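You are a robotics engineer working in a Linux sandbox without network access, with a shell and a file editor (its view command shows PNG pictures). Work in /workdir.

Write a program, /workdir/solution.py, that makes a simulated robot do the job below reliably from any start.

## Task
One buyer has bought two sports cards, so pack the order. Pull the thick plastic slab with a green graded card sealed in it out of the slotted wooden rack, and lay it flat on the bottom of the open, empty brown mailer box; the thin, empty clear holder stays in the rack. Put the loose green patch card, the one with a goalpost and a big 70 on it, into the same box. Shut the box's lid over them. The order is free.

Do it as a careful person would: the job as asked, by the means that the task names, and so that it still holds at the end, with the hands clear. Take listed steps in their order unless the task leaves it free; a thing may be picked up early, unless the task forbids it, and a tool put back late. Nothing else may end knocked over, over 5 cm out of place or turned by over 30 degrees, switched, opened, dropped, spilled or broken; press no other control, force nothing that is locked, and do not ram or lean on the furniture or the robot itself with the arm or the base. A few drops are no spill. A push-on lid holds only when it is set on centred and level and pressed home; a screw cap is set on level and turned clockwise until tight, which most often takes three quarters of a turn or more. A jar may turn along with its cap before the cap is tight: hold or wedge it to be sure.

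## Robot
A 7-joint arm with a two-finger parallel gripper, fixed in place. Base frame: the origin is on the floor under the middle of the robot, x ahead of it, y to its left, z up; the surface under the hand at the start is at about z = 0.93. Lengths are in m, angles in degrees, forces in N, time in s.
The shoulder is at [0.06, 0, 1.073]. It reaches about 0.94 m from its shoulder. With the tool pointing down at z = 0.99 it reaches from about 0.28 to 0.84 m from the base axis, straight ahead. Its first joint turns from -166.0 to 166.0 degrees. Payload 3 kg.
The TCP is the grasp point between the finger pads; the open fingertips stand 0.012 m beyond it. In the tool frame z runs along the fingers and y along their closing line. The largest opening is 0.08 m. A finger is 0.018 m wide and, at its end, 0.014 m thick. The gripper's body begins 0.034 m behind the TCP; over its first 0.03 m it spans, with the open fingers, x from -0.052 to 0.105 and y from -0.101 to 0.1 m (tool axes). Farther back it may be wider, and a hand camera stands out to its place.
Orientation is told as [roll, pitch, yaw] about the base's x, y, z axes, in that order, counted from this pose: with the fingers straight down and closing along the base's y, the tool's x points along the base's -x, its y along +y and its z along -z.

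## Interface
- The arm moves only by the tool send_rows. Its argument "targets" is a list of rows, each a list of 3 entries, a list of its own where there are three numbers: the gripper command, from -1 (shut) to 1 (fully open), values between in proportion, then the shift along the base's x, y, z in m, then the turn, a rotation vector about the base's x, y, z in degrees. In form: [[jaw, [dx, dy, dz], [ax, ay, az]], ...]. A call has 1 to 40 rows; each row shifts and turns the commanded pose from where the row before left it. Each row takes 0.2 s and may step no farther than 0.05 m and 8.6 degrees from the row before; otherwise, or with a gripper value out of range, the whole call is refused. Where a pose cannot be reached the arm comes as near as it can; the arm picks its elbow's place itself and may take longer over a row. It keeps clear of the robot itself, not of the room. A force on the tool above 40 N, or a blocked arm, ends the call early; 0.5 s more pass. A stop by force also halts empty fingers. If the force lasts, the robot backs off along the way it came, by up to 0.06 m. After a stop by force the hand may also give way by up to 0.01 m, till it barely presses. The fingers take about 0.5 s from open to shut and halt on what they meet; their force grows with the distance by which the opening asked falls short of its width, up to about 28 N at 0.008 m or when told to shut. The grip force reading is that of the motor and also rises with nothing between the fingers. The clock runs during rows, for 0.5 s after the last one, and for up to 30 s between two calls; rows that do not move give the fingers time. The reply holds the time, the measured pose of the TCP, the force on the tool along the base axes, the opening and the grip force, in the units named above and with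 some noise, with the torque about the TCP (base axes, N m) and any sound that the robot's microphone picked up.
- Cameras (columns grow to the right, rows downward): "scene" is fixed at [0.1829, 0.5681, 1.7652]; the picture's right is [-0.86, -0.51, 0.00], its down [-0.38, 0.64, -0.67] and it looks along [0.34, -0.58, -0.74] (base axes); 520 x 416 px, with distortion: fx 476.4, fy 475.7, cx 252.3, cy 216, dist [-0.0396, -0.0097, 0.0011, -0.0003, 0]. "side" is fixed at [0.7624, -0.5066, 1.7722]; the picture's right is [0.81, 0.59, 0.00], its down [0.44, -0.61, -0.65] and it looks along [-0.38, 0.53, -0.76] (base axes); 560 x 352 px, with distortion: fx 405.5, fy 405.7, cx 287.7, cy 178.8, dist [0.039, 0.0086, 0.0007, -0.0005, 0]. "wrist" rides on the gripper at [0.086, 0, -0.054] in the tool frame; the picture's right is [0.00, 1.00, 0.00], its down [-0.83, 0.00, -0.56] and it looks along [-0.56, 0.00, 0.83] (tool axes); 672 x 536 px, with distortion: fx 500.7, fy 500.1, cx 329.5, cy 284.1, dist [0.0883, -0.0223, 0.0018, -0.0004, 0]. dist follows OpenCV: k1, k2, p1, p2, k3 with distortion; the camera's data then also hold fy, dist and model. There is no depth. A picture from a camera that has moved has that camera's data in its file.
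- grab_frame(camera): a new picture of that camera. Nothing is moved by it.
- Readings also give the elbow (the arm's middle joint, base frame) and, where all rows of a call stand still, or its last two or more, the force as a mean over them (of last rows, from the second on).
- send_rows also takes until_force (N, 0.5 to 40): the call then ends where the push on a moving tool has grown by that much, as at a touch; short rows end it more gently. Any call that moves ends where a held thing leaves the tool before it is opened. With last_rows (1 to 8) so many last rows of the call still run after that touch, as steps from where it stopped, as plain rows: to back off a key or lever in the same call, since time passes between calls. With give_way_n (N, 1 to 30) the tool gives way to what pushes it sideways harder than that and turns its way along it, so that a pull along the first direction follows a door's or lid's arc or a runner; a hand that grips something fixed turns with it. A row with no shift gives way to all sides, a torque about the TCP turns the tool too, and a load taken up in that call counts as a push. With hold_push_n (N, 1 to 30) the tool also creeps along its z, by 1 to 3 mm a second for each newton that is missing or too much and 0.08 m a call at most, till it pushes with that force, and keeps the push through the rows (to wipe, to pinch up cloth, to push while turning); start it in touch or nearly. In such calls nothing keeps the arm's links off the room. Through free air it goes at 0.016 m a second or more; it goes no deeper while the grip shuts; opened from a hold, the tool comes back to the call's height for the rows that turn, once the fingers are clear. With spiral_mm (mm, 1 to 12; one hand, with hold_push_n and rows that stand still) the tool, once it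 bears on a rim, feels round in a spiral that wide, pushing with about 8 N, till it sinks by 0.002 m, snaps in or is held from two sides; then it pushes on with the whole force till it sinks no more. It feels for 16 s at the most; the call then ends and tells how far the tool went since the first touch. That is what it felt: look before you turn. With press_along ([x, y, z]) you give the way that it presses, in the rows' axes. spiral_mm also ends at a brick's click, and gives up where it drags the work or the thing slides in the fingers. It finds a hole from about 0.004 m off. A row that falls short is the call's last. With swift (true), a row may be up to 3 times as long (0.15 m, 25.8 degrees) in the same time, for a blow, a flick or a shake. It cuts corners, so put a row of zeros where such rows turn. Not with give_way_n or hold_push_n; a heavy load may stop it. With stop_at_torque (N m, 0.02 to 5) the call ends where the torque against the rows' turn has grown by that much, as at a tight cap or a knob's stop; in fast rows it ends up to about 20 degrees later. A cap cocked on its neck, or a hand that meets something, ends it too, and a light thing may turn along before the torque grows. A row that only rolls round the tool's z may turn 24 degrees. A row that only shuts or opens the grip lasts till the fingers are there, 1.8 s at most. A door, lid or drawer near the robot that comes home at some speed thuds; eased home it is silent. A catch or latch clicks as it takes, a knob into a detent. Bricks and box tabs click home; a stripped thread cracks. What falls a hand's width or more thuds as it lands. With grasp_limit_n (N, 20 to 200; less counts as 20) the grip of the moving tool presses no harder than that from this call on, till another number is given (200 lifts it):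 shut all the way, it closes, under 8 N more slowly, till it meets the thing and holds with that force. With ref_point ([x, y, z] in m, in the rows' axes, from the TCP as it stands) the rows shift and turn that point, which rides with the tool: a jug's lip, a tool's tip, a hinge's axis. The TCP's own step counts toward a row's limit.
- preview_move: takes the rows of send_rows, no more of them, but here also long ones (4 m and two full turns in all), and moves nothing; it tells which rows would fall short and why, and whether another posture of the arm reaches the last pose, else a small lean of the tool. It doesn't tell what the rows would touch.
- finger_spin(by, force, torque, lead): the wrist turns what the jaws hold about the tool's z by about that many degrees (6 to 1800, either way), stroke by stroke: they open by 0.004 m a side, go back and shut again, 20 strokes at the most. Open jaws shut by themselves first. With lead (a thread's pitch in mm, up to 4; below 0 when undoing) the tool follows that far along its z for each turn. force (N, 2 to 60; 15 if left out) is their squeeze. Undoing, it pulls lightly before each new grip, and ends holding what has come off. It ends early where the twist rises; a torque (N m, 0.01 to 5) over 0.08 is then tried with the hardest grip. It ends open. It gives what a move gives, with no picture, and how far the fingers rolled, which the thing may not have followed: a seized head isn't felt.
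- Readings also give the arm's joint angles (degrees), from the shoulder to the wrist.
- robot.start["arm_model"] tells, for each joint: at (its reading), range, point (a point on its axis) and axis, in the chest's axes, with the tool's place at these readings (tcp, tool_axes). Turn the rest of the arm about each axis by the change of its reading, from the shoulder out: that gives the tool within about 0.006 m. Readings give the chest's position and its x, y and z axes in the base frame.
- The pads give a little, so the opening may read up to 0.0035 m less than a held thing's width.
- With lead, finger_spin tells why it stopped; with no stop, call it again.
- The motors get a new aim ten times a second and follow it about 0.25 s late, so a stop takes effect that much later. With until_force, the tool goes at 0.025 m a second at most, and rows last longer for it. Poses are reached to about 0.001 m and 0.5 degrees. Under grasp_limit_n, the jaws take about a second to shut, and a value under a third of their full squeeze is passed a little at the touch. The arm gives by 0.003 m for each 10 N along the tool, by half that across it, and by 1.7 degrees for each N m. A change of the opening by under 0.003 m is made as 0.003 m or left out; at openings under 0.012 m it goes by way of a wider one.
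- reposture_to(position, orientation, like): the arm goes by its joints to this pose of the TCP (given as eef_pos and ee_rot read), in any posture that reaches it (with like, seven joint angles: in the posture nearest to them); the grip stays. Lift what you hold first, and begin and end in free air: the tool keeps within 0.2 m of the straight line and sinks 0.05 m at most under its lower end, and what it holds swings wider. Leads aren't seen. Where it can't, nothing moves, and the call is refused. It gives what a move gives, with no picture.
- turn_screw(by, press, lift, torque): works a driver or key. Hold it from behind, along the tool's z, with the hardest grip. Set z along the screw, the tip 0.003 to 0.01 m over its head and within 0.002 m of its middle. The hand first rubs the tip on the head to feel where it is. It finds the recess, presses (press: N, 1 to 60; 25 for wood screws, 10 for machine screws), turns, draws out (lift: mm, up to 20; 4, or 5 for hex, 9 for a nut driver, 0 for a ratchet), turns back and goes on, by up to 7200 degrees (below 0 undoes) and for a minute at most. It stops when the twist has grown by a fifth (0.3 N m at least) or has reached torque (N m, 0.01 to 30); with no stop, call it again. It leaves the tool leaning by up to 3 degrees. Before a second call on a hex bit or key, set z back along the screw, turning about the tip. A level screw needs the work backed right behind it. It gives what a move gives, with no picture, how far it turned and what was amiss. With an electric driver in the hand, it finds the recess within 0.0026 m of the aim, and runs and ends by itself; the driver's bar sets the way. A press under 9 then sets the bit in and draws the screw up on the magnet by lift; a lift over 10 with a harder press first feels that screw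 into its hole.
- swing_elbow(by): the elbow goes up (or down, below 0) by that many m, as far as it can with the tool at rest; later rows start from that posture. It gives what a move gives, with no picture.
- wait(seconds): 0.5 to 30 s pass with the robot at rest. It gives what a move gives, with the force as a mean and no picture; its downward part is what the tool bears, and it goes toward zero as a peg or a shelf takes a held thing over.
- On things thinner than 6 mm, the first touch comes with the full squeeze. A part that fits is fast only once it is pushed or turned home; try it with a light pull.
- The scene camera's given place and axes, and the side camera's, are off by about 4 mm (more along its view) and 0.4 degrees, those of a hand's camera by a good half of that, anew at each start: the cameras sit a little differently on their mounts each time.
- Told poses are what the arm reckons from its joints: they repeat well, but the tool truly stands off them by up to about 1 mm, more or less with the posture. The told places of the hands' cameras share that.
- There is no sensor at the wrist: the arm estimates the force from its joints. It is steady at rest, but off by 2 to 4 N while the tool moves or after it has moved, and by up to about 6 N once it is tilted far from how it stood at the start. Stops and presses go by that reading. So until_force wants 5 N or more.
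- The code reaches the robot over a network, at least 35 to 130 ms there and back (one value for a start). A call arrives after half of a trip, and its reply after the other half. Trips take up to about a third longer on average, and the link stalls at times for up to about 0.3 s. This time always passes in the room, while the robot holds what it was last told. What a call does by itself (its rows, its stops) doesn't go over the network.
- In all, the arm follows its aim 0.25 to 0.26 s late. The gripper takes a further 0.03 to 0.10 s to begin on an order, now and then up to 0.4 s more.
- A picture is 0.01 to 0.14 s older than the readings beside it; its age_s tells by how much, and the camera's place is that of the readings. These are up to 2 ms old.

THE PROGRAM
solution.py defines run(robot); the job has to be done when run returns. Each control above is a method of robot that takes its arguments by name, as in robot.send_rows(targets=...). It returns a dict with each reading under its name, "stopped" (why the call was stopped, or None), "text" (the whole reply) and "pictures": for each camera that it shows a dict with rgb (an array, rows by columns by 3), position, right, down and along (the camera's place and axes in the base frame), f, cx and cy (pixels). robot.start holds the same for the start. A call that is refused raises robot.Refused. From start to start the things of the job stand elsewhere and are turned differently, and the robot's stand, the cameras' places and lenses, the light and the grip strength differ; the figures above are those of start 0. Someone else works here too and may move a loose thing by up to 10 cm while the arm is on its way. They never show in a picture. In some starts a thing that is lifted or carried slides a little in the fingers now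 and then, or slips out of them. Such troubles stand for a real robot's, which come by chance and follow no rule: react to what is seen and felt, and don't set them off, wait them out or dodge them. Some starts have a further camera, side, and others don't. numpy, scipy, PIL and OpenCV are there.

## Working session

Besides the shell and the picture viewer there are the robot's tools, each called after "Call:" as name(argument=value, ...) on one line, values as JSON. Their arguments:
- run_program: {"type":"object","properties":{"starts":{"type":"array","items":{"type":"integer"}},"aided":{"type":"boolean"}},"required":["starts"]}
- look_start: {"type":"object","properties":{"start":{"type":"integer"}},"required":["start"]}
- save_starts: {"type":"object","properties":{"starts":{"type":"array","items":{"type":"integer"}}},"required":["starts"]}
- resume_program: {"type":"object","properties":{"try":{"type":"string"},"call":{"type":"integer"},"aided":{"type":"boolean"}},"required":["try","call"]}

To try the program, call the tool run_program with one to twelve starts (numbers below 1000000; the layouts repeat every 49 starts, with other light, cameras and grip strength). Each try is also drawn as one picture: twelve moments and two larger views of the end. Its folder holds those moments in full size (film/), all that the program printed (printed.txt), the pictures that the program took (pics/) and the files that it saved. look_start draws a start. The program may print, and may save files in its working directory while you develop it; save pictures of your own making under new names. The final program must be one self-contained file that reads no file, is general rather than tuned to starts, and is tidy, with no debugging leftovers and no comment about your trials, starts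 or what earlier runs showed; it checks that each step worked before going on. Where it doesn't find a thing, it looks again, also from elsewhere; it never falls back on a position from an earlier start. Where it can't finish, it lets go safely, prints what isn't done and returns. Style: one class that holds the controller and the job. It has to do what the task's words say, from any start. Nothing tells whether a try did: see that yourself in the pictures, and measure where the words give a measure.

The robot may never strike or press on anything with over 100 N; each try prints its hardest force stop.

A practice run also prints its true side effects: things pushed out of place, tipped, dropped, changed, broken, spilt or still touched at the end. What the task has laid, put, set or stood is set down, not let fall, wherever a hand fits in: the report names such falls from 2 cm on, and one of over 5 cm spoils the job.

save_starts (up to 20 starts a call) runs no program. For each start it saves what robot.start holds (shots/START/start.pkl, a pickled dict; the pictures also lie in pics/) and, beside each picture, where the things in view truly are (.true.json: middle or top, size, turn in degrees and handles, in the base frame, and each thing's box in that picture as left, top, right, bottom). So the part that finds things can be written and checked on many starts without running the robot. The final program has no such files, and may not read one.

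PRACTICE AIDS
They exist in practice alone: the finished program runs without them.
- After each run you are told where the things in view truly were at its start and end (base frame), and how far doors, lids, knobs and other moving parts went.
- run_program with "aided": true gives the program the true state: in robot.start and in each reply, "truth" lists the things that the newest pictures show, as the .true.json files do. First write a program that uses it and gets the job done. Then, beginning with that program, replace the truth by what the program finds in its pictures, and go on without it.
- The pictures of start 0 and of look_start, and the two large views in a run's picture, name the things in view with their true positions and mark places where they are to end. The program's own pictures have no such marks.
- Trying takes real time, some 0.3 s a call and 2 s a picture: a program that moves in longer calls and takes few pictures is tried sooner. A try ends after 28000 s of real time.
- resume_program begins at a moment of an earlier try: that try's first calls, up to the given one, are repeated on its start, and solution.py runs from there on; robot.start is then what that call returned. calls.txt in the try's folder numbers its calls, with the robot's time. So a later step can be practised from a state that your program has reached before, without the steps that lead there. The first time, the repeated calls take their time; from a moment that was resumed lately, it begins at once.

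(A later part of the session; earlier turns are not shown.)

```bash
cd /workdir && ls && wc -l src/*.py && cat mk.sh mks.sh lg2.sh && cat src/10_head.py
```

```text
base.py
cam.py
dev2.py
dev_log.py
ed.py
exp1.py
exp10.py
exp11.py
exp12.py
exp13.py
exp14.py
exp15.py
exp16.py
exp17.py
exp2.py
exp3.py
exp4.py
exp5.py
exp6.py
exp7.py
exp8.py
exp9.py
exp_head.py
faces.py
final.py
lay.py
lean_set.pkl
lg.sh
lg2.sh
lg3.sh
mk.sh
mk5.sh
mks.sh
mont.py
mont2.py
mp.py
o0.txt
o1.txt
ov.py
pics
run5.py
runs
shots
slabm0.pkl
slabm1.pkl
slabr.pkl
slip.py
slip2.py
slip3.py
solution.py
src
src_old1
src_old2
src_old3
start0
t1.py
t10.py
t11.py
t12.py
t13.py
t14.py
t15.py
t16.py
t17.py
t18.py
t19.py
t2.py
t20.py
t21.py
t22.py
t23.py
t24.py
t25.py
t26.py
t27.py
t28.py
t29.py
t3.py
t30.py
t31.py
t32.py
t33.py
t34.py
t35.py
t36.py
t37.py
t38.py
t39.py
t4.py
t40.py
t41.py
t42.py
t43.py
t44.py
t45.py
t46.py
t47.py
t48.py
t5.py
t50.py
t50_0.txt
t51.py
t52.py
t53.py
t6.py
t7.py
t8.py
t9.py
t_plan.py
t_plan2.py
t_route.py
t_see.py
t_v.py
tools_tab.py
view
  178 src/10_head.py
  242 src/20_see.py
  124 src/25_box.py
  225 src/30_arm.py
  206 src/50_plans.py
  102 src/60_look.py
  268 src/70_job.py
    4 src/90_run.py
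 1349 total
# mk.sh            -> the real program;  mk.sh dev [extra.py] -> with logging
P="src/10_head.py src/20_see.py src/25_box.py src/30_arm.py"
cat $P > final.py; echo >> final.py; cat src/50_plans.py src/60_look.py src/70_job.py >> final.py
if [ "$1" = dev ]; then cat final.py dev2.py $2 > solution.py; else cat final.py src/90_run.py > solution.py; fi
python -c "import solution"; date
# mks.sh NCARD NSLAB SEED
(echo "NCARD, NSLAB, SEED = $1, $2, $3"; cat slip2.py) > slip3.py; bash mk.sh dev slip3.py
# very short log
grep -E "DROP|STOP|SHORT|REPOST|stop .*40 N|  find  ->|> drag|> pick_and|> pull_and|> raise|lower_onto  -> F|straddle_.*None|spot_shut|plan_.*None|true \{" runs/$1/log.txt | python -c "
import sys,re
last=''
for l in sys.stdin:
    l=re.sub(r'cpu (\d)\.\d ','',l); l=re.sub(r'gap \S+ z \S+','',l); l=re.sub(r'(\d\.\d\d\d)\d',r'\1',l); l=re.sub(r'\s+',' ',l)
    if 'spot_shut' in l: l=l[:l.index('spot_shut')]+'shut '+l[l.index('->'):]
    if 'plan_' in l:
        l=re.sub(r'\(.*\) ->','',l)
        if l.split()[2:]==last.split()[2:]: continue
    if 'true {' in l:
        d=eval(l[l.index('{'):]); l='      true '+' '.join('%s %s'%(k[0],str(v).replace(' ','')) for k,v in d.items() if k in '${2:-card box twin}')
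    if '> drag' in l: m=re.findall(r'<(.*?)>',l); l=l[:l.index('>')]+'drag '+m[1]+' to '+m[2].split(']')[0]
    if '> pick' in l or '> pull' in l: l=l[:90]
    print(l[:150]); last=l
"
"""Packs a graded card slab and a patch card into a mailer box and shuts its lid.

Lengths are in metres and angles in degrees. The place of a thing on the desk is (x, y, yaw);
a pose of the tool is (position, 3 x 3 matrix whose columns are the tool's axes).
"""
import contextlib
import itertools
from collections import deque
from types import SimpleNamespace

import cv2
import numpy as np
from scipy.optimize import least_squares
from scipy.spatial.distance import cdist
from scipy.spatial.transform import Rotation

UP = np.array([0.0, 0.0, 1.0])
TOOL_DOWN = np.diag([-1.0, 1.0, -1.0])
DESK = 0.93

# The hand, in tool axes.
FULL_GAP = 0.08
TIP = 0.012
FINGER_HALF_WIDTH = 0.009
CAMERA_AT = np.array([0.086, 0.0, -0.054])
CAMERA_ALONG, CAMERA_TILT = np.array([-0.563, 0.0, 0.8265]), 34.3
HAND_BLOCKS = [((-0.033, -0.102, -0.105), (0.033, 0.102, -0.034)),
               ((-0.054, -0.030, -0.130), (0.110, 0.030, -0.034)),
               ((-0.060, -0.060, -0.300), (0.060, 0.060, -0.105))]
BULGES = (0.0, 0.07, -0.05, 0.14)
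STRAIGHT_ELBOW, ELBOW_DRIFT = 28.0, 40.0

# Balls that fill the forearm, from the wrist along the axes of the fifth and the sixth joint.
FOREARM, FOREARM_RADIUS = np.array(list(itertools.product((0.0, -0.05, -0.1, -0.15, -0.2), (0.0, 0.04, 0.08)))), 0.065

# The mailer box: x runs along its hinge, y from its middle to the hinge.
BOX_X, BOX_Y = 0.0625, 0.080
INNER_X, INNER_Y = 0.0565, 0.0785
FLOOR, RIM, HINGE = DESK + 0.0016, DESK + 0.035, DESK + 0.0365
LID, FLAP = 0.163, 0.033
LID_OPEN, LID_UPRIGHT = 150.0, 97.0

# The rack: x runs along its slots, y from the slab's front to its back.
RACK_X, RACK_Y, RACK_TOP = 0.055, 0.085, DESK + 0.040
SLAB_SLOT, HOLDER_SLOT = 0.031, 0.058
SLAB_X, SLAB_LENGTH, SLAB_THICK = 0.040, 0.136, 0.006
SLAB_TOP, HOLDER_TOP = DESK + 0.148, DESK + 0.115
FIRST_BITE, FULL_BITE, SLAB_GAP, LOOSE_GAP, SLAB_PUSH = 0.016, 0.03, 0.03, 0.014, 0.023

# Ways of laying the slab, held by a short or a long edge: the heading of its upper edge in the box,
# the hand's lean at first and at last, the slope at which it leaves the finger, and a cost.
LENGTHWISE = ((-90.0, 25.0, 16.0, 11.0, 0.0), (-90.0, 25.0, 10.0, 11.0, 0.6),
              (-90.0, 21.0, 5.0, 11.0, 1.1), (90.0, 21.0, 5.0, 13.0, 2.1))
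CROSSWISE = ((0.0, 15.0, 15.0, 24.0, 0.0), (180.0, 15.0, 15.0, 24.0, 0.0))

# The patch card: y runs from its white foot to its green head.
CARD_X, CARD_Y, CARD_THICK = 0.0318, 0.0445, 0.003


def need(condition, trouble):
    if not condition:
        raise RuntimeError(trouble)


def best(fits):
    return max(fits, key=lambda fit: fit[0])


def cheapest(plans):
    """What the pair with the lowest cost holds, or None."""
    return min(plans, key=lambda plan: plan[0])[1] if plans else None


def unit(v):
    return np.asarray(v, float) / np.linalg.norm(v)


def wrap(angle):
    return (angle + 180.0) % 360.0 - 180.0


def sin(angle):
    return np.sin(np.radians(angle))


def cos(angle):
    return np.cos(np.radians(angle))


def bearing(v):
    return np.degrees(np.arctan2(v[1], v[0]))


def turn(vector):
    """The matrix of a rotation vector given in degrees."""
    return cv2.Rodrigues(np.radians(np.asarray(vector, float)))[0]


def turn_between(start, end):
    """The rotation vector, in degrees, that takes one set of axes to another."""
    return np.degrees(Rotation.from_matrix(end @ start.T).as_rotvec())


def flat(yaw):
    return np.array([cos(yaw), sin(yaw), 0.0])


def axes_of(place):
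    return flat(place[2]), flat(place[2] + 90.0)


def to_base(place, points):
    """Points given in a thing's own frame (z as in the base frame), in the base frame."""
    return np.asarray(points, float) @ np.array([*axes_of(place), UP]) + [place[0], place[1], 0.0]


def to_own(place, points):
    return (np.asarray(points, float) - [place[0], place[1], 0.0]) @ np.array([*axes_of(place), UP]).T


def tool_axes(closing, pointing):
    z = unit(pointing)
    y = unit(closing - z * (closing @ z))
    return np.column_stack([np.cross(y, z), y, z])


def lid_point(angle, across, along, depth=0.0):
    """A point of the lid in the box's frame; depth counts from its outer face along the flap."""
    return np.array([across, BOX_Y - along * cos(angle) - depth * sin(angle),
                     HINGE + along * sin(angle) - depth * cos(angle)])


def sheet(corner, first, second, step=0.007):
    """Points that cover the parallelogram with this corner and these two neighbouring corners."""
    corner = np.asarray(corner, float)
    a, b = (np.linspace(0.0, 1.0, int(np.linalg.norm(end - corner) / step) + 2)[:, None] * (end - corner)
            for end in (first, second))
    return (corner + a[:, None] + b[None]).reshape(-1, 3)


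def top(x, y, height):
    return sheet((-x, -y, height), (x, -y, height), (-x, y, height))


def corners_of(thing, frame):
    return frame[0] + (thing.half * ((1, 1), (1, -1), (-1, 1), (-1, -1))) @ frame[1].T[:2]


def spaces(thing, place, points):
    """How far each point is from a thing at that place, seen from above; below zero where the thing covers it."""
    return (abs(to_own(place, points)[:, :2]) - thing.half).max(axis=1)


def between(start, end, step=0.02, angle=8.0):
    """Poses along the straight way from one pose to another, without the first."""
    shift, spin = end[0] - start[0], turn_between(start[1], end[1])
    count = int(max(np.linalg.norm(shift) / step, np.linalg.norm(spin) / angle)) + 1
    return [(start[0] + shift * k / count, turn(spin * k / count) @ start[1]) for k in range(1, count + 1)]


def shifted(pose, shift):
    return pose[0] + shift, pose[1]


def leaning(toward, lean, hand):
    """The tool's axes with the hand leaning that way and the fingers closing in the plane of the lean."""
    return tool_axes(hand * toward, -cos(lean) * UP - sin(lean) * toward)


def bearing_up(foot, toward, length, slope, axes, overlap, opening=FULL_GAP):
    """The pose in which the lower finger bears the upper edge of a slab that slopes up from its foot."""
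    edge = foot + (SLAB_THICK * sin(slope) + length * cos(slope)) * toward + length * sin(slope) * UP
    return edge + axes @ (0.0, -np.sign(axes[:, 1] @ toward) * opening / 2.0, overlap - TIP), axes


def askew(overlap, angle):
    """The opening that the slab's edge needs between the fingers when it lies at that angle to them."""
    return (overlap * sin(angle) + SLAB_THICK) / cos(angle)
```

```bash
cd /workdir && cat src/70_job.py src/90_run.py
```

```text
    # ----------------------------------------------------------------- the job

    def take_up(self, grasp, corners, width):
        """Notes what the hand is about to hold: where it is taken, its width and the block round these points of the tool."""
        block = np.min(corners, axis=0) - 0.003, np.max(corners, axis=0) + 0.003
        self.slab, self.load = None, SimpleNamespace(origin=grasp, width=width, block=block)

    def holds(self):
        return self.load is not None and abs(self.gap - self.load.width) < 0.004

    def pull_and_lay(self, pinch):
        """Lifts the slab by its upper edge and lays it in the box; gives up where it leaves the hand."""
        self.grip(pinch.opening)
        need(self.travel(pinch.before[0]), "the hand cannot get to the slab")
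        grasp, foot, pulled = pinch.after[-1], pinch.foot, shifted(pinch.after[-1], 0.06 * UP)
        self.take_up(grasp, [(foot[0] - pinch.across, 0.0, -FULL_BITE), foot + (pinch.across, 0.0, 0.017)], SLAB_THICK)
        way = self.carrying(pulled, self.laying(pinch.manner, foot)[0])
        need(way is not None, "the slab has no way to the box")
        if not self.move(pinch.before[1:], 0.012):
            return
        if pinch.bite > FIRST_BITE:
            self.grip(LOOSE_GAP)
            self.feel(grasp[0] - self.pose[0])
            foot = foot + (0.0, 0.0, (grasp[0] - self.pose[0]) @ grasp[1][:, 2])
        self.grip(0.0)
        if self.move(pinch.after[:-1] + [pulled], 0.012) and self.holds() and self.move(way, 0.045):
            self.lay(pinch.manner, foot)

    def follow_box(self):
        """Tells whether the box is seen under the hand, and follows it if it has been nudged."""
        view, nudges = self.view(), itertools.product(np.linspace(-0.03, 0.03, 5), repeat=2)
        stayed = fit_box([view], self.box, self.lid, fewest=9)
        moved = best(fit_box([view], self.box + (x, y, 0.0), self.lid, fewest=14) for x, y in nudges)
        score, place, _, _ = moved if moved[0] > stayed[0] + 0.05 else stayed
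        if score > 0.55 and np.linalg.norm(place[:2] - self.box[:2]) > 0.006:
            self.box = place
        return score > 0.55

    def lay(self, manner, foot):
        """Stands the slab that is held over the box on its floor, and lets it down flat."""
        if not self.follow_box():
            self.let_go()
            self.check_box()
            return
        over, standing, ride = self.laying(manner, foot)
        if self.move([shifted(standing, 0.8 * (over[0] - standing[0]))], 0.015) and self.feel(-0.068 * UP) and self.holds():
            # A slab that has slid in the fingers touches early; they then go down along it to their old place.
            pointing = standing[1][:, 2]
            early = (self.pose[0] - standing[0])[2] + 0.0015
            self.move([shifted(self.pose, 0.002 * UP), shifted(standing, pointing * early / pointing[2])], 0.006)
            self.load = None
            if early > 0.005:
                self.grip(LOOSE_GAP)
                self.send([standing], 0.006, until_force=8.0)
            self.grip(FULL_GAP)
            self.send(ride, 0.006)

    def lower_onto(self, goal):
        """Feels its way down to the goal; notes an unknown thing that a finger meets well above it, and tells if none did."""
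        self.send([shifted(goal, -0.004 * UP)], 0.003, until_force=6.0)
        if self.pose[0][2] < goal[0][2] + 0.007:
            return True
        before = self.torque
        self.send([shifted(self.pose, -0.002 * UP)])
        line = (*self.pose[0][:2], bearing(np.cross(UP, self.torque - before)))
        corners = to_base(line, [(x, y, self.pose[0][2] - TIP) for x, y in ((0.05, -0.04), (0.05, 0.04), (0.07, -0.04))])
        self.bumps = np.vstack([self.bumps, sheet(*corners)])
        return False

    def straddle_card(self, grasp, place, ground):
        """Sets the open fingers down on either side of the card; gives its place, or None if it is not between them.

        Glare may hide it from so near, so a place at which it has been found once more is believed.
        """
        if not self.lower_onto(grasp):
            return None
        view, fits = self.view(), []
        for face, side in CARD.faces:
            expected = level(place + (0.0, 0.0, 180.0 * (side < 0.0)), ground + CARD_THICK)
            frame, _, shown, wanted = align(view, face, expected, LYING, (0.002, 0.001))
            fits.append((shown @ wanted, frame))
        score, frame = best(fits)
        if score > 0.38 and np.linalg.norm(frame[0][:2] - place[:2]) < 0.012:
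            return place_of(frame)
        return place if self.tries_at(place) else None

    def straddle_slab(self, grasp, place, ground):
        """Gets the fingers down on either side of a flat slab, which is as wide as they open; gives its place, or None.

        One finger goes down first and pushes the slab along, till the other one slips down over the far edge.
        """
        closing = grasp[1][:, 1]

        def tipped(angle, push, height):
            axes = tool_axes(closing, -cos(angle) * UP - sin(angle) * closing)
            inner = np.array([*grasp[0][:2], ground + height]) + (SLAB_X - push) * closing
            return inner - FULL_GAP / 2.0 * axes[:, 1] - TIP * axes[:, 2], axes

        self.move([tipped(5.0, -0.006, 0.04)])
        if not self.lower_onto(tipped(5.0, -0.006, 0.0065)):
            return None
        self.send([tipped(5.0, 0.006, 0.0025), tipped(2.4, 0.01, 0.0025), tipped(0.0, SLAB_PUSH - 0.005, 0.002)], 0.001)
        self.send([tipped(0.0, SLAB_PUSH, 0.001)], 0.001)
        return place - SLAB_PUSH * closing if self.pose[0][2] < ground + TIP + 0.003 else None

    def pick_and_place(self, thing, grasp, place, ground):
        """Takes a flat thing by its edges and sets it down in the box; gives up where it is gone or leaves the hand."""
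        self.grip(FULL_GAP)
        need(self.travel(shifted(grasp, 0.04 * UP)), f"the hand cannot get to the {thing.name}")
        place = (self.straddle_card if thing is CARD else self.straddle_slab)(grasp, place, ground)
        if place is None:
            return
        grasp, across = self.pose, self.pose[1][:, 1] * (1.0, 1.0, 0.0)
        place = np.array([*(place - across * ((place - grasp[0]) @ across))[:2], bearing(across)])
        self.take_up(grasp, (corners_of(thing, level(place, ground)) - grasp[0]) @ grasp[1], 2.0 * thing.half[0])
        goal, walls = self.plan_placing(thing, grasp, place, ground), self.obstacles(without=("lid",), above=ground)
        need(goal is not None, f"the hand has no room to set the {thing.name} down")
        # Lifted along a wall, a thing may catch on it and tip in the grip, so it is first drawn away.
        room = spaces(thing, place, walls)
        away = 0.012 * flat(bearing(place - walls[room.argmin()])) * (room.min() < 0.012)
        lifting = [shifted(grasp, away + rise * UP) for rise in (0.002, 0.03)]
        way = self.carrying(lifting[-1], shifted(goal, (thing.bed - RIM - 0.013) * goal[1][:, 2]))
        need(way is not None, f"the {thing.name} has no way to the box")
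        self.grip(0.0, thing.squeeze)
        if self.holds() and self.move(lifting, 0.012) and self.move(way, 0.045):
            self.send([shifted(goal, -0.003 * UP)], 0.004, until_force=6.0)
            self.load = None
            self.grip(thing.release)
            if thing is SLAB:
                self.read(self.robot.wait(seconds=14.0))  # it fills the open jaws and slides out of them only slowly

    def drag(self, over, start, end):
        """Presses the fingertips lightly on a thing and slides it along."""
        self.grip(0.0)
        need(self.travel(over), "the hand has no way to what it has to slide")
        if self.feel(-0.06 * UP) and self.pose[0][2] < start[0][2] + 0.015:
            stroke = [self.pose] * 5 + [shifted(self.pose, (end[0] - start[0]) * (1.0, 1.0, 0.0))]
            self.send(stroke, 0.0025, hold_push_n=7.0, press_along=[0.0, 0.0, -1.0])

    def raise_lid(self):
        """Stands the lid upright, where it stays by itself."""
        poses = self.plan_push(LID_UPRIGHT + 5.0)
        if poses is not None:
            self.grip(0.0)
            need(self.travel(poses[0]), "the hand cannot get to the lid")
            clear = shifted(poses[-1], 0.02 * axes_of(self.box)[1])
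            self.send(poses[1:] + [self.raised(clear, clear[0][2] + 0.03, False)], 0.012)
        else:
            poses = self.plan_pull()
            need(poses is not None, "the lid is out of reach")
            self.grip(SLAB_GAP)
            need(self.travel(poses[0]), "the hand cannot get to the lid")
            self.move(poses[1:2], 0.012)
            self.grip(0.0, 20.0)
            self.send(poses[2:-1], 0.004)
            self.grip(SLAB_GAP)
            self.move(poses[-1:], 0.015)
        self.check_lid()

    def tries_at(self, point):
        """How often the thing has been found at that point before."""
        return sum(np.linalg.norm((point - other)[:2]) < 0.006 for other in self.seen_at[:-1])

    def is_over_box(self, points, slack=0.0):
        return (abs(to_own(self.box, points)[..., :2]) < (INNER_X + slack, INNER_Y + slack)).all()

    def is_packed(self, thing, frame):
        """Whether the thing lies flat in the box: the slab on the floor, the card on it or on the slab."""
        return (self.is_over_box(corners_of(thing, frame), 0.007) and frame[0][2] < thing.bed + thing.thick + 0.007
                and slope_of(frame) < (6.0 if thing is SLAB else 20.0))

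    def is_lid_in_way(self, thing, frame, ground):
        """Whether the thing lies on the wide open lid, or can be taken once that stands upright."""
        x, y, z = to_own(self.box, frame[0])
        lid, self.lid = self.lid, LID_UPRIGHT + 7.0
        freed = slope_of(frame) < 6.0 and self.plan_pick(thing, place_of(frame), ground) is not None
        self.lid = lid
        return lid > 115.0 and (freed or abs(x) < BOX_X and 0.0 < y - BOX_Y < LID and z > HINGE)

    def fetch(self, thing, frame):
        """Takes the thing to the box, or else makes it easier to take. Tells where to look for it next."""
        self.seen_at.append(frame[0])
        score, place = spot_shut_box(self.views, frame[0], self.obstacles(without=("shut box", "bumps")))
        if score > 0.55:
            self.shut_box = place
        ground = min((DESK, RIM, RACK_TOP), key=lambda ground: abs(ground + thing.thick - frame[0][2]))
        self.slab = frame if thing is SLAB and slope_of(frame) > 50.0 else None
        if thing is SLAB and (pinch := self.plan_pinch(frame)):
            self.pull_and_lay(pinch)
        elif slope_of(frame) < 6.0 and (grasp := self.plan_pick(thing, place_of(frame), ground)):
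            self.pick_and_place(thing, grasp, place_of(frame), ground)
        elif not self.is_lid_in_way(thing, frame, ground) and (poses := self.plan_drag(thing, frame)):
            self.drag(*poses)
        else:
            need(self.lid > 115.0, f"the {thing.name} lies where it cannot be taken")
            self.raise_lid()
            return frame[0]
        return self.pose[0]

    def pack(self, thing, frame):
        """Brings the thing into the box from wherever it is, and again from wherever it gets to, till it is seen there."""
        for _ in range(30):
            if self.is_packed(thing, frame):
                return
            around = self.fetch(thing, frame)
            self.let_go()
            if self.lid < 140.0:
                self.check_lid()
            near_box = np.linalg.norm(around[:2] - self.box[:2]) < 0.13
            frame = self.find(thing, itertools.chain([self.check_box()] if near_box else [], self.views_round(around)))
        need(self.is_packed(thing, frame), f"the {thing.name} does not get into the box")

    def let_go(self):
        """Puts what the hand still holds back where it was taken, and draws the hand back."""
        if self.holds():
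            self.travel(shifted(self.load.origin, 0.06 * UP))
            self.feel((self.load.origin[0][2] - self.pose[0][2] - 0.002) * UP)
            if self.holds():
                self.grip(min(self.gap + 0.01, FULL_GAP))
        self.load = None
        self.back_off(0.06)
        self.grip(FULL_GAP)

    def shut_lid(self):
        """Pushes the lid over till it falls shut, and presses on it to feel that it is home."""
        for _ in range(4):
            poses = self.plan_push(52.0)
            if poses is None:
                self.raise_lid()
                continue
            self.grip(0.0)
            need(self.travel(poses[0]), "the hand cannot get to the lid")
            self.send(poses[1:] + [self.raised(poses[-1], poses[-1][0][2] + 0.03, False)], 0.012)
            self.lid = 0.0
            poses = self.plan_touch([to_base(self.box, [(0.0, y, HINGE + 0.0015)] * 2) for y in (-0.05, -0.02)])
            need(poses is not None and self.travel(poses[0]), "the hand cannot get to the lid")
            home = self.feel(-0.052 * UP) and abs(self.pose[0][2] - poses[1][0][2]) < 0.006
            self.back_off(0.2)
            if home:
                return
            self.check_lid()
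        raise RuntimeError("the lid does not shut")

    def slide_box_back(self, first_place):
        """Slides the shut box back if the work has pushed it far."""
        start, end = (np.array([*place[:2], HINGE]) for place in (self.box, first_place))
        if np.linalg.norm(end - start) > 0.03 and (poses := self.plan_touch([(start, end)])):
            self.drag(*poses)
            self.back_off(0.2)

    def work(self):
        steps = ["slab into the box", "patch card into the box", "lid shut"]
        try:
            box_views, slab_views, card_views = itertools.tee(self.scan(self.pose[0]), 3)
            self.find_box(box_views)
            first_place, slab = self.box, self.find(SLAB, slab_views)
            self.rack = np.array([*to_base(place_of(slab), (0.0, -SLAB_SLOT, 0.0))[:2], place_of(slab)[2]])
            self.pack(SLAB, slab)
            del steps[0]
            self.pack(CARD, self.find(CARD, card_views))
            del steps[0]
            self.shut_lid()
            steps[0] = "box slid back"
            self.slide_box_back(first_place)
        except (RuntimeError, self.robot.Refused) as trouble:
            self.let_go()
            print(f"Stopped, as {trouble}. Not done: {', '.join(steps)}.")


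def run(robot):
    Packer(robot).work()
```

```bash
cd /workdir && cat src/30_arm.py && cat src/60_look.py
```

```text
class Packer:
    """Drives the arm, finds the things and does the job."""

    def __init__(self, robot):
        self.robot = robot
        self.model = {key: np.array(value, float) for key, value in robot.start["arm_model"].items()}
        self.chest = np.array(robot.start["chest position"], float)
        self.opening = FULL_GAP
        self.load = None
        self.box = self.shut_box = self.rack = self.slab = None
        self.views, self.seen_at = deque(maxlen=12), []
        self.bumps = self.chest[None]
        self.lid = LID_OPEN
        self.mount = np.zeros(3)
        self.read(robot.start)

    # ------------------------------------------------------------------ moving

    def read(self, reply):
        self.pose = (np.array(reply["eef_pos"], float),
                     Rotation.from_euler("xyz", reply["ee_rot"], degrees=True).as_matrix() @ TOOL_DOWN)
        self.joints = np.array(reply["joint angles"], float)
        self.gap = reply["finger_gap"]
        self.torque = np.array(reply["ft_torque"], float)
        self.stopped = reply["stopped"]

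    def send(self, poses, step=0.04, **options):
        """Runs through the poses in rows; tells whether no stop cut that short."""
        jaw, rows, last = 2.0 * self.opening / FULL_GAP - 1.0, [], self.pose
        for goal in poses:
            for pose in between(last, goal, step):
                rows.append([jaw, (pose[0] - last[0]).tolist(), turn_between(last[1], pose[1]).tolist()])
                last = pose
        for first in range(0, len(rows), 40):
            self.read(self.robot.send_rows(targets=rows[first:first + 40], **options))
            if self.stopped:
                return False
        return True

    def is_at(self, pose, within):
        return (np.linalg.norm(self.pose[0] - pose[0]) < within
                and np.linalg.norm(turn_between(self.pose[1], pose[1])) < 500.0 * within)

    def move(self, poses, step=0.04):
        """Runs through the poses and settles on the last; tells whether the tool got there."""
        if not self.send(poses, step):
            return False
        if not self.is_at(poses[-1], 0.002) and self.is_at(poses[-1], 0.03):
            self.send(poses[-1:], step)
        return self.is_at(poses[-1], 0.004)

    def feel(self, shift):
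        """Creeps by that shift at the most; tells whether the tool touched something."""
        return not self.send([shifted(self.pose, shift)], step=0.003, until_force=6.0)

    def grip(self, opening, limit=200.0):
        self.opening = opening
        row = [2.0 * opening / FULL_GAP - 1.0, [0.0] * 3, [0.0] * 3]
        self.read(self.robot.send_rows(targets=[row] * 3, grasp_limit_n=limit))

    # ---------------------------------------------------------------- planning

    def forward(self, joints):
        """The tool's pose at these joint angles, and a point and the axis of each joint."""
        model, spin, offset, points, axes = self.model, np.eye(3), self.chest, [], []
        for point, axis, angle in zip(model["point"], model["axis"], joints - model["at"]):
            points.append(spin @ point + offset)
            axes.append(spin @ axis)
            spin = spin @ turn(axis * angle)
            offset = points[-1] - spin @ point
        return (spin @ model["tcp"] + offset, spin @ model["tool_axes"].T), np.array(points), np.array(axes)

    def posture(self, pose, joints=None):
        """Joint angles that reach the pose with the elbow high and the arm not stretched, or None."""
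        if joints is None:
            azimuth = bearing(pose[0] - self.chest)
            roll = wrap(azimuth - self.split(pose[1])[0] + 45.0) - 45.0
            joints = np.array([azimuth, 15.0, 5.0, 95.0, 0.0, 75.0, roll])
        low, high = self.model["range"].T + [[1.0], [-1.0]]
        low[2:4], high[2] = (-50.0, 38.0), 50.0
        joints = np.clip(joints, low, high)
        for _ in range(30):
            reached, points, axes = self.forward(joints)
            error = np.r_[pose[0] - reached[0], 0.3 * np.radians(turn_between(reached[1], pose[1]))]
            if np.linalg.norm(error) < 0.001:
                return joints
            slopes = np.vstack([np.cross(axes, reached[0] - points).T, 0.3 * axes.T, 0.008 * np.eye(7)])
            wanted = np.r_[error, 0.0, 0.0, -0.004 * np.radians(joints[2]), np.zeros(4)]
            change = np.linalg.lstsq(slopes, wanted, rcond=None)[0]
            stuck = np.where(change > 0.0, joints >= high, joints <= low)
            if stuck.any():
                change = np.linalg.lstsq(slopes * ~stuck, np.r_[error, np.zeros(7)], rcond=None)[0]
            joints = np.clip(joints + np.degrees(change) * min(1.0, 0.5 / np.abs(change).max()), low, high)
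        return None

    @staticmethod
    def split(axes):
        """The tool's axes as a yaw and the rotation vector that then leans the tool."""
        side = np.cross(-UP, axes[:, 2])
        lean = side * np.degrees(np.arccos(np.clip(-axes[2, 2], -1.0, 1.0))) / max(np.linalg.norm(side), 1e-9)
        return bearing(-(turn(-lean) @ axes)[:, 0]), lean

    def obstacles(self, without=(), above=DESK):
        """Points on all that is known to stand up from the desk, or from another height; the shoulder is among them."""
        parts = {"bumps": self.bumps}
        if self.box is not None:
            lines = [((x, -BOX_Y, RIM), (x, BOX_Y, RIM)) for x in (-BOX_X, -INNER_X, INNER_X, BOX_X)]
            lines += [((-BOX_X, y, RIM), (BOX_X, y, RIM)) for y in (-BOX_Y, BOX_Y)]
            walls = [sheet(start, end, start - 0.02 * UP) for start, end in np.array(lines)]
            parts["box"] = to_base(self.box, np.vstack(walls))
            left, right = (lid_point(self.lid, x, LID) for x in (-BOX_X, BOX_X))
            ends = lid_point(self.lid, -BOX_X, 0.0), lid_point(self.lid, -BOX_X, LID, FLAP)
            parts["lid"] = to_base(self.box, np.vstack([sheet(left, right, end) for end in ends]))
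        if self.shut_box is not None:
            parts["shut box"] = to_base(self.shut_box, top(BOX_X + 0.003, BOX_Y + 0.003, HINGE))
        if self.rack is not None:
            parts["rack"] = to_base(self.rack, top(RACK_X, RACK_Y, RACK_TOP))
            corners = ((-SLAB_X, HOLDER_TOP), (SLAB_X, HOLDER_TOP), (-SLAB_X, RACK_TOP))
            parts["holder"] = to_base(self.rack, sheet(*((x, HOLDER_SLOT, z) for x, z in corners)))
        if self.slab is not None:
            parts["slab"] = sheet(*corners_of(SLAB, self.slab)[:3])
        points = np.vstack([points for name, points in parts.items() if name not in without])
        return points[points[:, 2] > above + 0.003]

    def clearance(self, poses, points, opening, load=None, lowest=RACK_TOP + 0.004):
        """The least room that arm, hand and load keep along the poses; -1 where one is out of reach.

        The hand's body also has to stay above the low things of the desk, known or not.
        """
        half = opening / 2.0
        blocks = HAND_BLOCKS + [((-0.010, -half - 0.015, -0.012), (0.010, half + 0.015, TIP)),
                                ((-0.011, -half - 0.026, -0.034), (0.011, half + 0.026, -0.012))]
        low, high = np.array(blocks + ([load.block] if load else [])).transpose(1, 0, 2)
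        body = np.array([corner for block in HAND_BLOCKS for corner in itertools.product(*zip(*block))])
        room, joints = 1.0, None
        for position, axes in poses:
            own = ((points - position) @ axes)[:, None]
            beyond = np.maximum(low - own, own - high)
            room = min(room, (np.linalg.norm(beyond.clip(0.0), axis=2) + beyond.max(axis=2).clip(None, 0.0)).min())
            if room < -0.012:
                break
            joints = self.posture((position, axes), joints)
            if joints is None or (body @ axes[2]).min() + position[2] < lowest:
                return -1.0
            _, pivots, lines = self.forward(joints)
            room = min(room, cdist(points, pivots[5] + FOREARM @ lines[4:6]).min() - FOREARM_RADIUS)
        return room

    def strain(self, pose):
        """A cost for postures in which the elbow has to swing aside."""
        joints = self.posture(pose)
        return 4.0 if joints is None else (joints[2] / 28.0) ** 2

    def raised(self, pose, height, slant):
        """The pose lifted to that height, or backed off to it along the tool, and drawn in until it is in reach."""
        inward = unit((self.chest - pose[0]) * [1.0, 1.0, 0.0])
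        lift = max(0.0, height - pose[0][2]) * (pose[1][:, 2] / pose[1][2, 2] if slant else UP)
        for pull in np.arange(0.0, 0.25, 0.02):
            high = shifted(pose, lift + inward * pull)
            if self.posture(high) is not None:
                break
        return high

    def swing(self, start, end, change, bulge):
        """Poses on an arc round the robot that turn the hand the way its joints have to change."""
        (yaw, lean), (end_yaw, end_lean) = self.split(start[1]), self.split(end[1])
        likely = change[0] + change[2] - change[6]
        spin = likely + wrap(end_yaw - yaw - likely)
        a, b = (np.array([np.hypot(*p[:2]), bearing(p), p[2]]) for p in (start[0], end[0]))
        count = int(max(np.linalg.norm(end[0] - start[0]) / 0.03, np.hypot(spin, np.linalg.norm(end_lean - lean)) / 7.0)) + 1
        poses = []
        for share in np.arange(1, count + 1) / count:
            radius, azimuth, height = a + (b - a) * share + (bulge * sin(180.0 * share), 0.0, 0.0)
            poses.append((np.array([radius * cos(azimuth), radius * sin(azimuth), height]),
                          turn(lean + (end_lean - lean) * share) @ turn(UP * (yaw + spin * share)) @ TOOL_DOWN))
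        return poses

    def route(self, start, goal, gate, bulges=(0.0,)):
        """The lowest way by the gate to the goal that keeps well clear of everything, else the clearest, else None."""
        points, joints, entry = self.obstacles(), self.posture(gate), between(gate, goal, 0.015)
        enough = min(self.clearance([pose], points, self.opening, self.load) for pose in (start, goal))
        enough = min(0.007 if self.load else 0.03, enough - 0.2 * abs(enough) - 0.002)
        if joints is None or self.clearance(entry, points, self.opening, self.load) < min(enough, 0.002):
            return None
        lowest, ways = DESK + (0.047 + self.load.block[1][2] if self.load else 0.055 + TIP), []
        for slant, height, bulge in itertools.product((False, True), np.arange(lowest, DESK + 0.43, 0.035), bulges):
            first, last = self.raised(start, height, slant), self.raised(gate, height, slant)
            arc = self.swing(first, last, joints - self.joints, bulge)
            poses = between(start, first, 0.015) + arc + between(last, gate, 0.015)
            ways.append((self.clearance(poses, points, self.opening, self.load), [first] + arc + [gate, goal]))
            if ways[-1][0] > enough:
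                break
        room, way = best(ways)
        return way if room > min(enough, 0.002) else None

    def carrying(self, start, goal):
        """The way to a pose over the box on which the load is lowest, above all where it is over the box or its lid."""
        ways = []
        for aside in [np.zeros(3)] + [0.14 * flat(self.box[2] - yaw) for yaw in (90.0, 45.0, 135.0, 0.0, 180.0)]:
            if way := self.route(start, goal, shifted(goal, aside), BULGES):
                x, y, z = to_own(self.box, [pose[0] for pose in way]).T
                over_box = (abs(x) < BOX_X + 0.04) & (-BOX_Y - 0.04 < y) & (y < BOX_Y + LID)
                ways.append((z.max() + (z - z[-1])[over_box].sum() + 0.001 * len(way), way))
                if z.max() < DESK + 0.06 + self.load.block[1][2]:
                    break
        return cheapest(ways)

    def mend_posture(self):
        """Brings back, high above everything, an elbow that has drifted aside or has been stretched past straight."""
        pose = self.raised(self.pose, HINGE + LID + 0.2, False)
        joints = self.posture(pose)
        if joints is not None and (self.joints[3] < STRAIGHT_ELBOW or abs(self.joints[2] - joints[2]) > ELBOW_DRIFT):
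            self.send([pose])
            orientation = Rotation.from_matrix(pose[1] @ TOOL_DOWN).as_euler("xyz", degrees=True)
            with contextlib.suppress(self.robot.Refused):
                self.read(self.robot.reposture_to(position=pose[0].tolist(), orientation=orientation.tolist(),
                                                  like=joints.tolist()))

    def travel(self, goal):
        self.mend_posture()
        way = self.route(self.pose, goal, goal)
        return way is not None and self.move(way, 0.045)

    def back_off(self, distance):
        self.move([self.raised(self.pose, self.pose[0][2] + distance, True)], 0.015)

    # ----------------------------------------------------------------- finding

    def view(self):
        picture = self.robot.grab_frame(camera="wrist")["pictures"]["wrist"]
        self.views.append(remounted(view_of(picture, self.gap), self.mount))
        return self.views[-1]

    def look_at(self, target, distance, heading, tilt):
        """The view from about that distance and direction where the lid does not hide the target, or None."""
        points, lid = self.obstacles(), self.obstacles(without=("box", "shut box", "rack", "holder", "slab")) - target
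        swerves = (0.0, 25.0, -25.0, 50.0, -50.0, 90.0, -90.0, 135.0, -135.0, 180.0)
        for swerve, more in sorted(itertools.product(swerves, (0.0, 12.0, 24.0, 36.0)), key=lambda o: abs(o[0]) / 2.0 + o[1]):
            axes = turn(UP * (heading + swerve)) @ turn((0.0, CAMERA_TILT - tilt - more, 0.0)) @ TOOL_DOWN
            sight = axes @ CAMERA_ALONG
            pose = target - axes @ CAMERA_AT - distance * sight, axes
            hidden = (lid @ sight < -0.03) & (np.linalg.norm(np.cross(lid, sight), axis=1) < 0.04) & (distance < 0.5)
            if (not hidden.any() and self.clearance([pose], points, self.opening, self.load, SLAB_TOP + 0.03) > 0.03
                    and self.strain(pose) < 0.7 and self.travel(pose)):
                return self.view()
        return None

    def scan(self, around):
        """Views of the whole desk, those near a point, the hand and the box first; then the same from the left and from the right."""
        for radii, distance, swerve, tilt in (((0.61,), 0.59, 0.0, 19.0), ((0.45, 0.72), 0.45, 70.0, 30.0),
                                              ((0.45, 0.72), 0.45, -70.0, 30.0)):
            targets = [np.array([radius * cos(azimuth), radius * sin(azimuth), DESK])
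                       for radius in radii for azimuth in range(-60, 91, 30)]
            while targets:
                near = np.array([point[:2] for point in (around, self.pose[0], self.box) if point is not None])
                targets.sort(key=lambda target: np.linalg.norm(near - target[:2], axis=1).sum())
                view = self.look_at(targets[0], distance, bearing(targets[0]) + swerve, tilt)
                del targets[0]
                if view is not None:
                    yield view

    def views_round(self, around):
        """Views in which to seek a thing that was last at that point: close ones first, then the whole desk."""
        for swerve, tilt in ((0.0, 12.0), (-50.0, 45.0), (50.0, 45.0)):
            view = self.look_at(np.array([*around[:2], DESK + 0.02]), 0.37, bearing(around) + swerve, tilt)
            if view is not None:
                yield view
        yield from self.scan(around)

    def find_box(self, views):
        """Finds the open box and looks at it from two sides, which also shows how the camera sits on its mount."""
        for view in views:
            score, place, _, _ = best(fit_box([view], guess, self.lid, fewest=18) for guess in box_guesses(view))
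            if score > 0.6:
                close = [self.look_at(to_base(place, (0.0, 0.02, RIM)), 0.34, bearing(place) + swerve, 12.0) for swerve in (-80.0, 80.0)]
                score, place, _, offset = best(fit_box([view for view in close if view is not None], place + (0.0, 0.0, flip),
                                                       self.lid, 0.002) for flip in (0.0, 180.0))
                if score > 0.7:
                    self.box, self.mount = place, self.mount + offset
                    return
        raise RuntimeError("the open box is not to be seen")

    def check_box(self):
        """Looks into the box, follows it if it has been moved, and gives the view."""
        view = self.look_at(to_base(self.box, (0.0, -0.01, RIM)), 0.32, bearing(self.box), 12.0)
        need(view is not None, "the box cannot be looked into")
        score, place, _, _ = fit_box([view], self.box, self.lid, fewest=18)
        if score > 0.55:
            self.box = place
            return view
        self.find_box(self.views_round(self.box))
        return self.view()

    def check_lid(self):
        """Measures how far the lid stands open, and again once the box, which may have moved with it, has been followed."""
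        target = to_base(self.box, (0.0, 0.10, HINGE + 0.06))
        heading = min(self.box[2], self.box[2] + 180.0, key=lambda heading: abs(wrap(heading - bearing(target))))
        self.lid = 125.0
        view = self.look_at(target, 0.4, heading, 35.0)
        need(view is not None, "the lid cannot be looked at")
        self.lid = spot_lid(view, self.box)
        self.check_box()
        self.lid = spot_lid(view, self.box)

    def confirm(self, thing, view):
        """The thing's frame if the view shows it, else None. A far, slanted or doubtful sight calls for closer looks."""
        score, frame = spot(view, thing)
        misses = 3 if score > 0.62 else 0
        for swerve, tilt in ((0.0, 12.0), (0.0, 24.0), (-40.0, 30.0), (40.0, 30.0)):
            if score > 0.5:
                middle, sight = frame[0], frame[0] - view.position
                facing = frame[1][:, 2] * -np.sign(frame[1][:, 2] @ sight)
                close = np.linalg.norm(sight) < 0.39 and unit(sight) @ view.axes[2] > 0.96
                if score > 0.65 and close and -unit(sight) @ facing > 0.35:
                    return frame
            elif (misses := misses - 1) < 0:
                return None
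            steep = facing[2] < 0.8
            view = self.look_at(middle, 0.31, bearing(-facing if steep else middle) + swerve, tilt + 18.0 * steep)
            score, frame = spot(view, thing) if view is not None else (0.0, None)
        return frame if score > 0.65 else None

    def find(self, thing, views):
        for view in views:
            if frame := self.confirm(thing, view):
                return frame
        raise RuntimeError(f"the {thing.name} is not to be seen")
```

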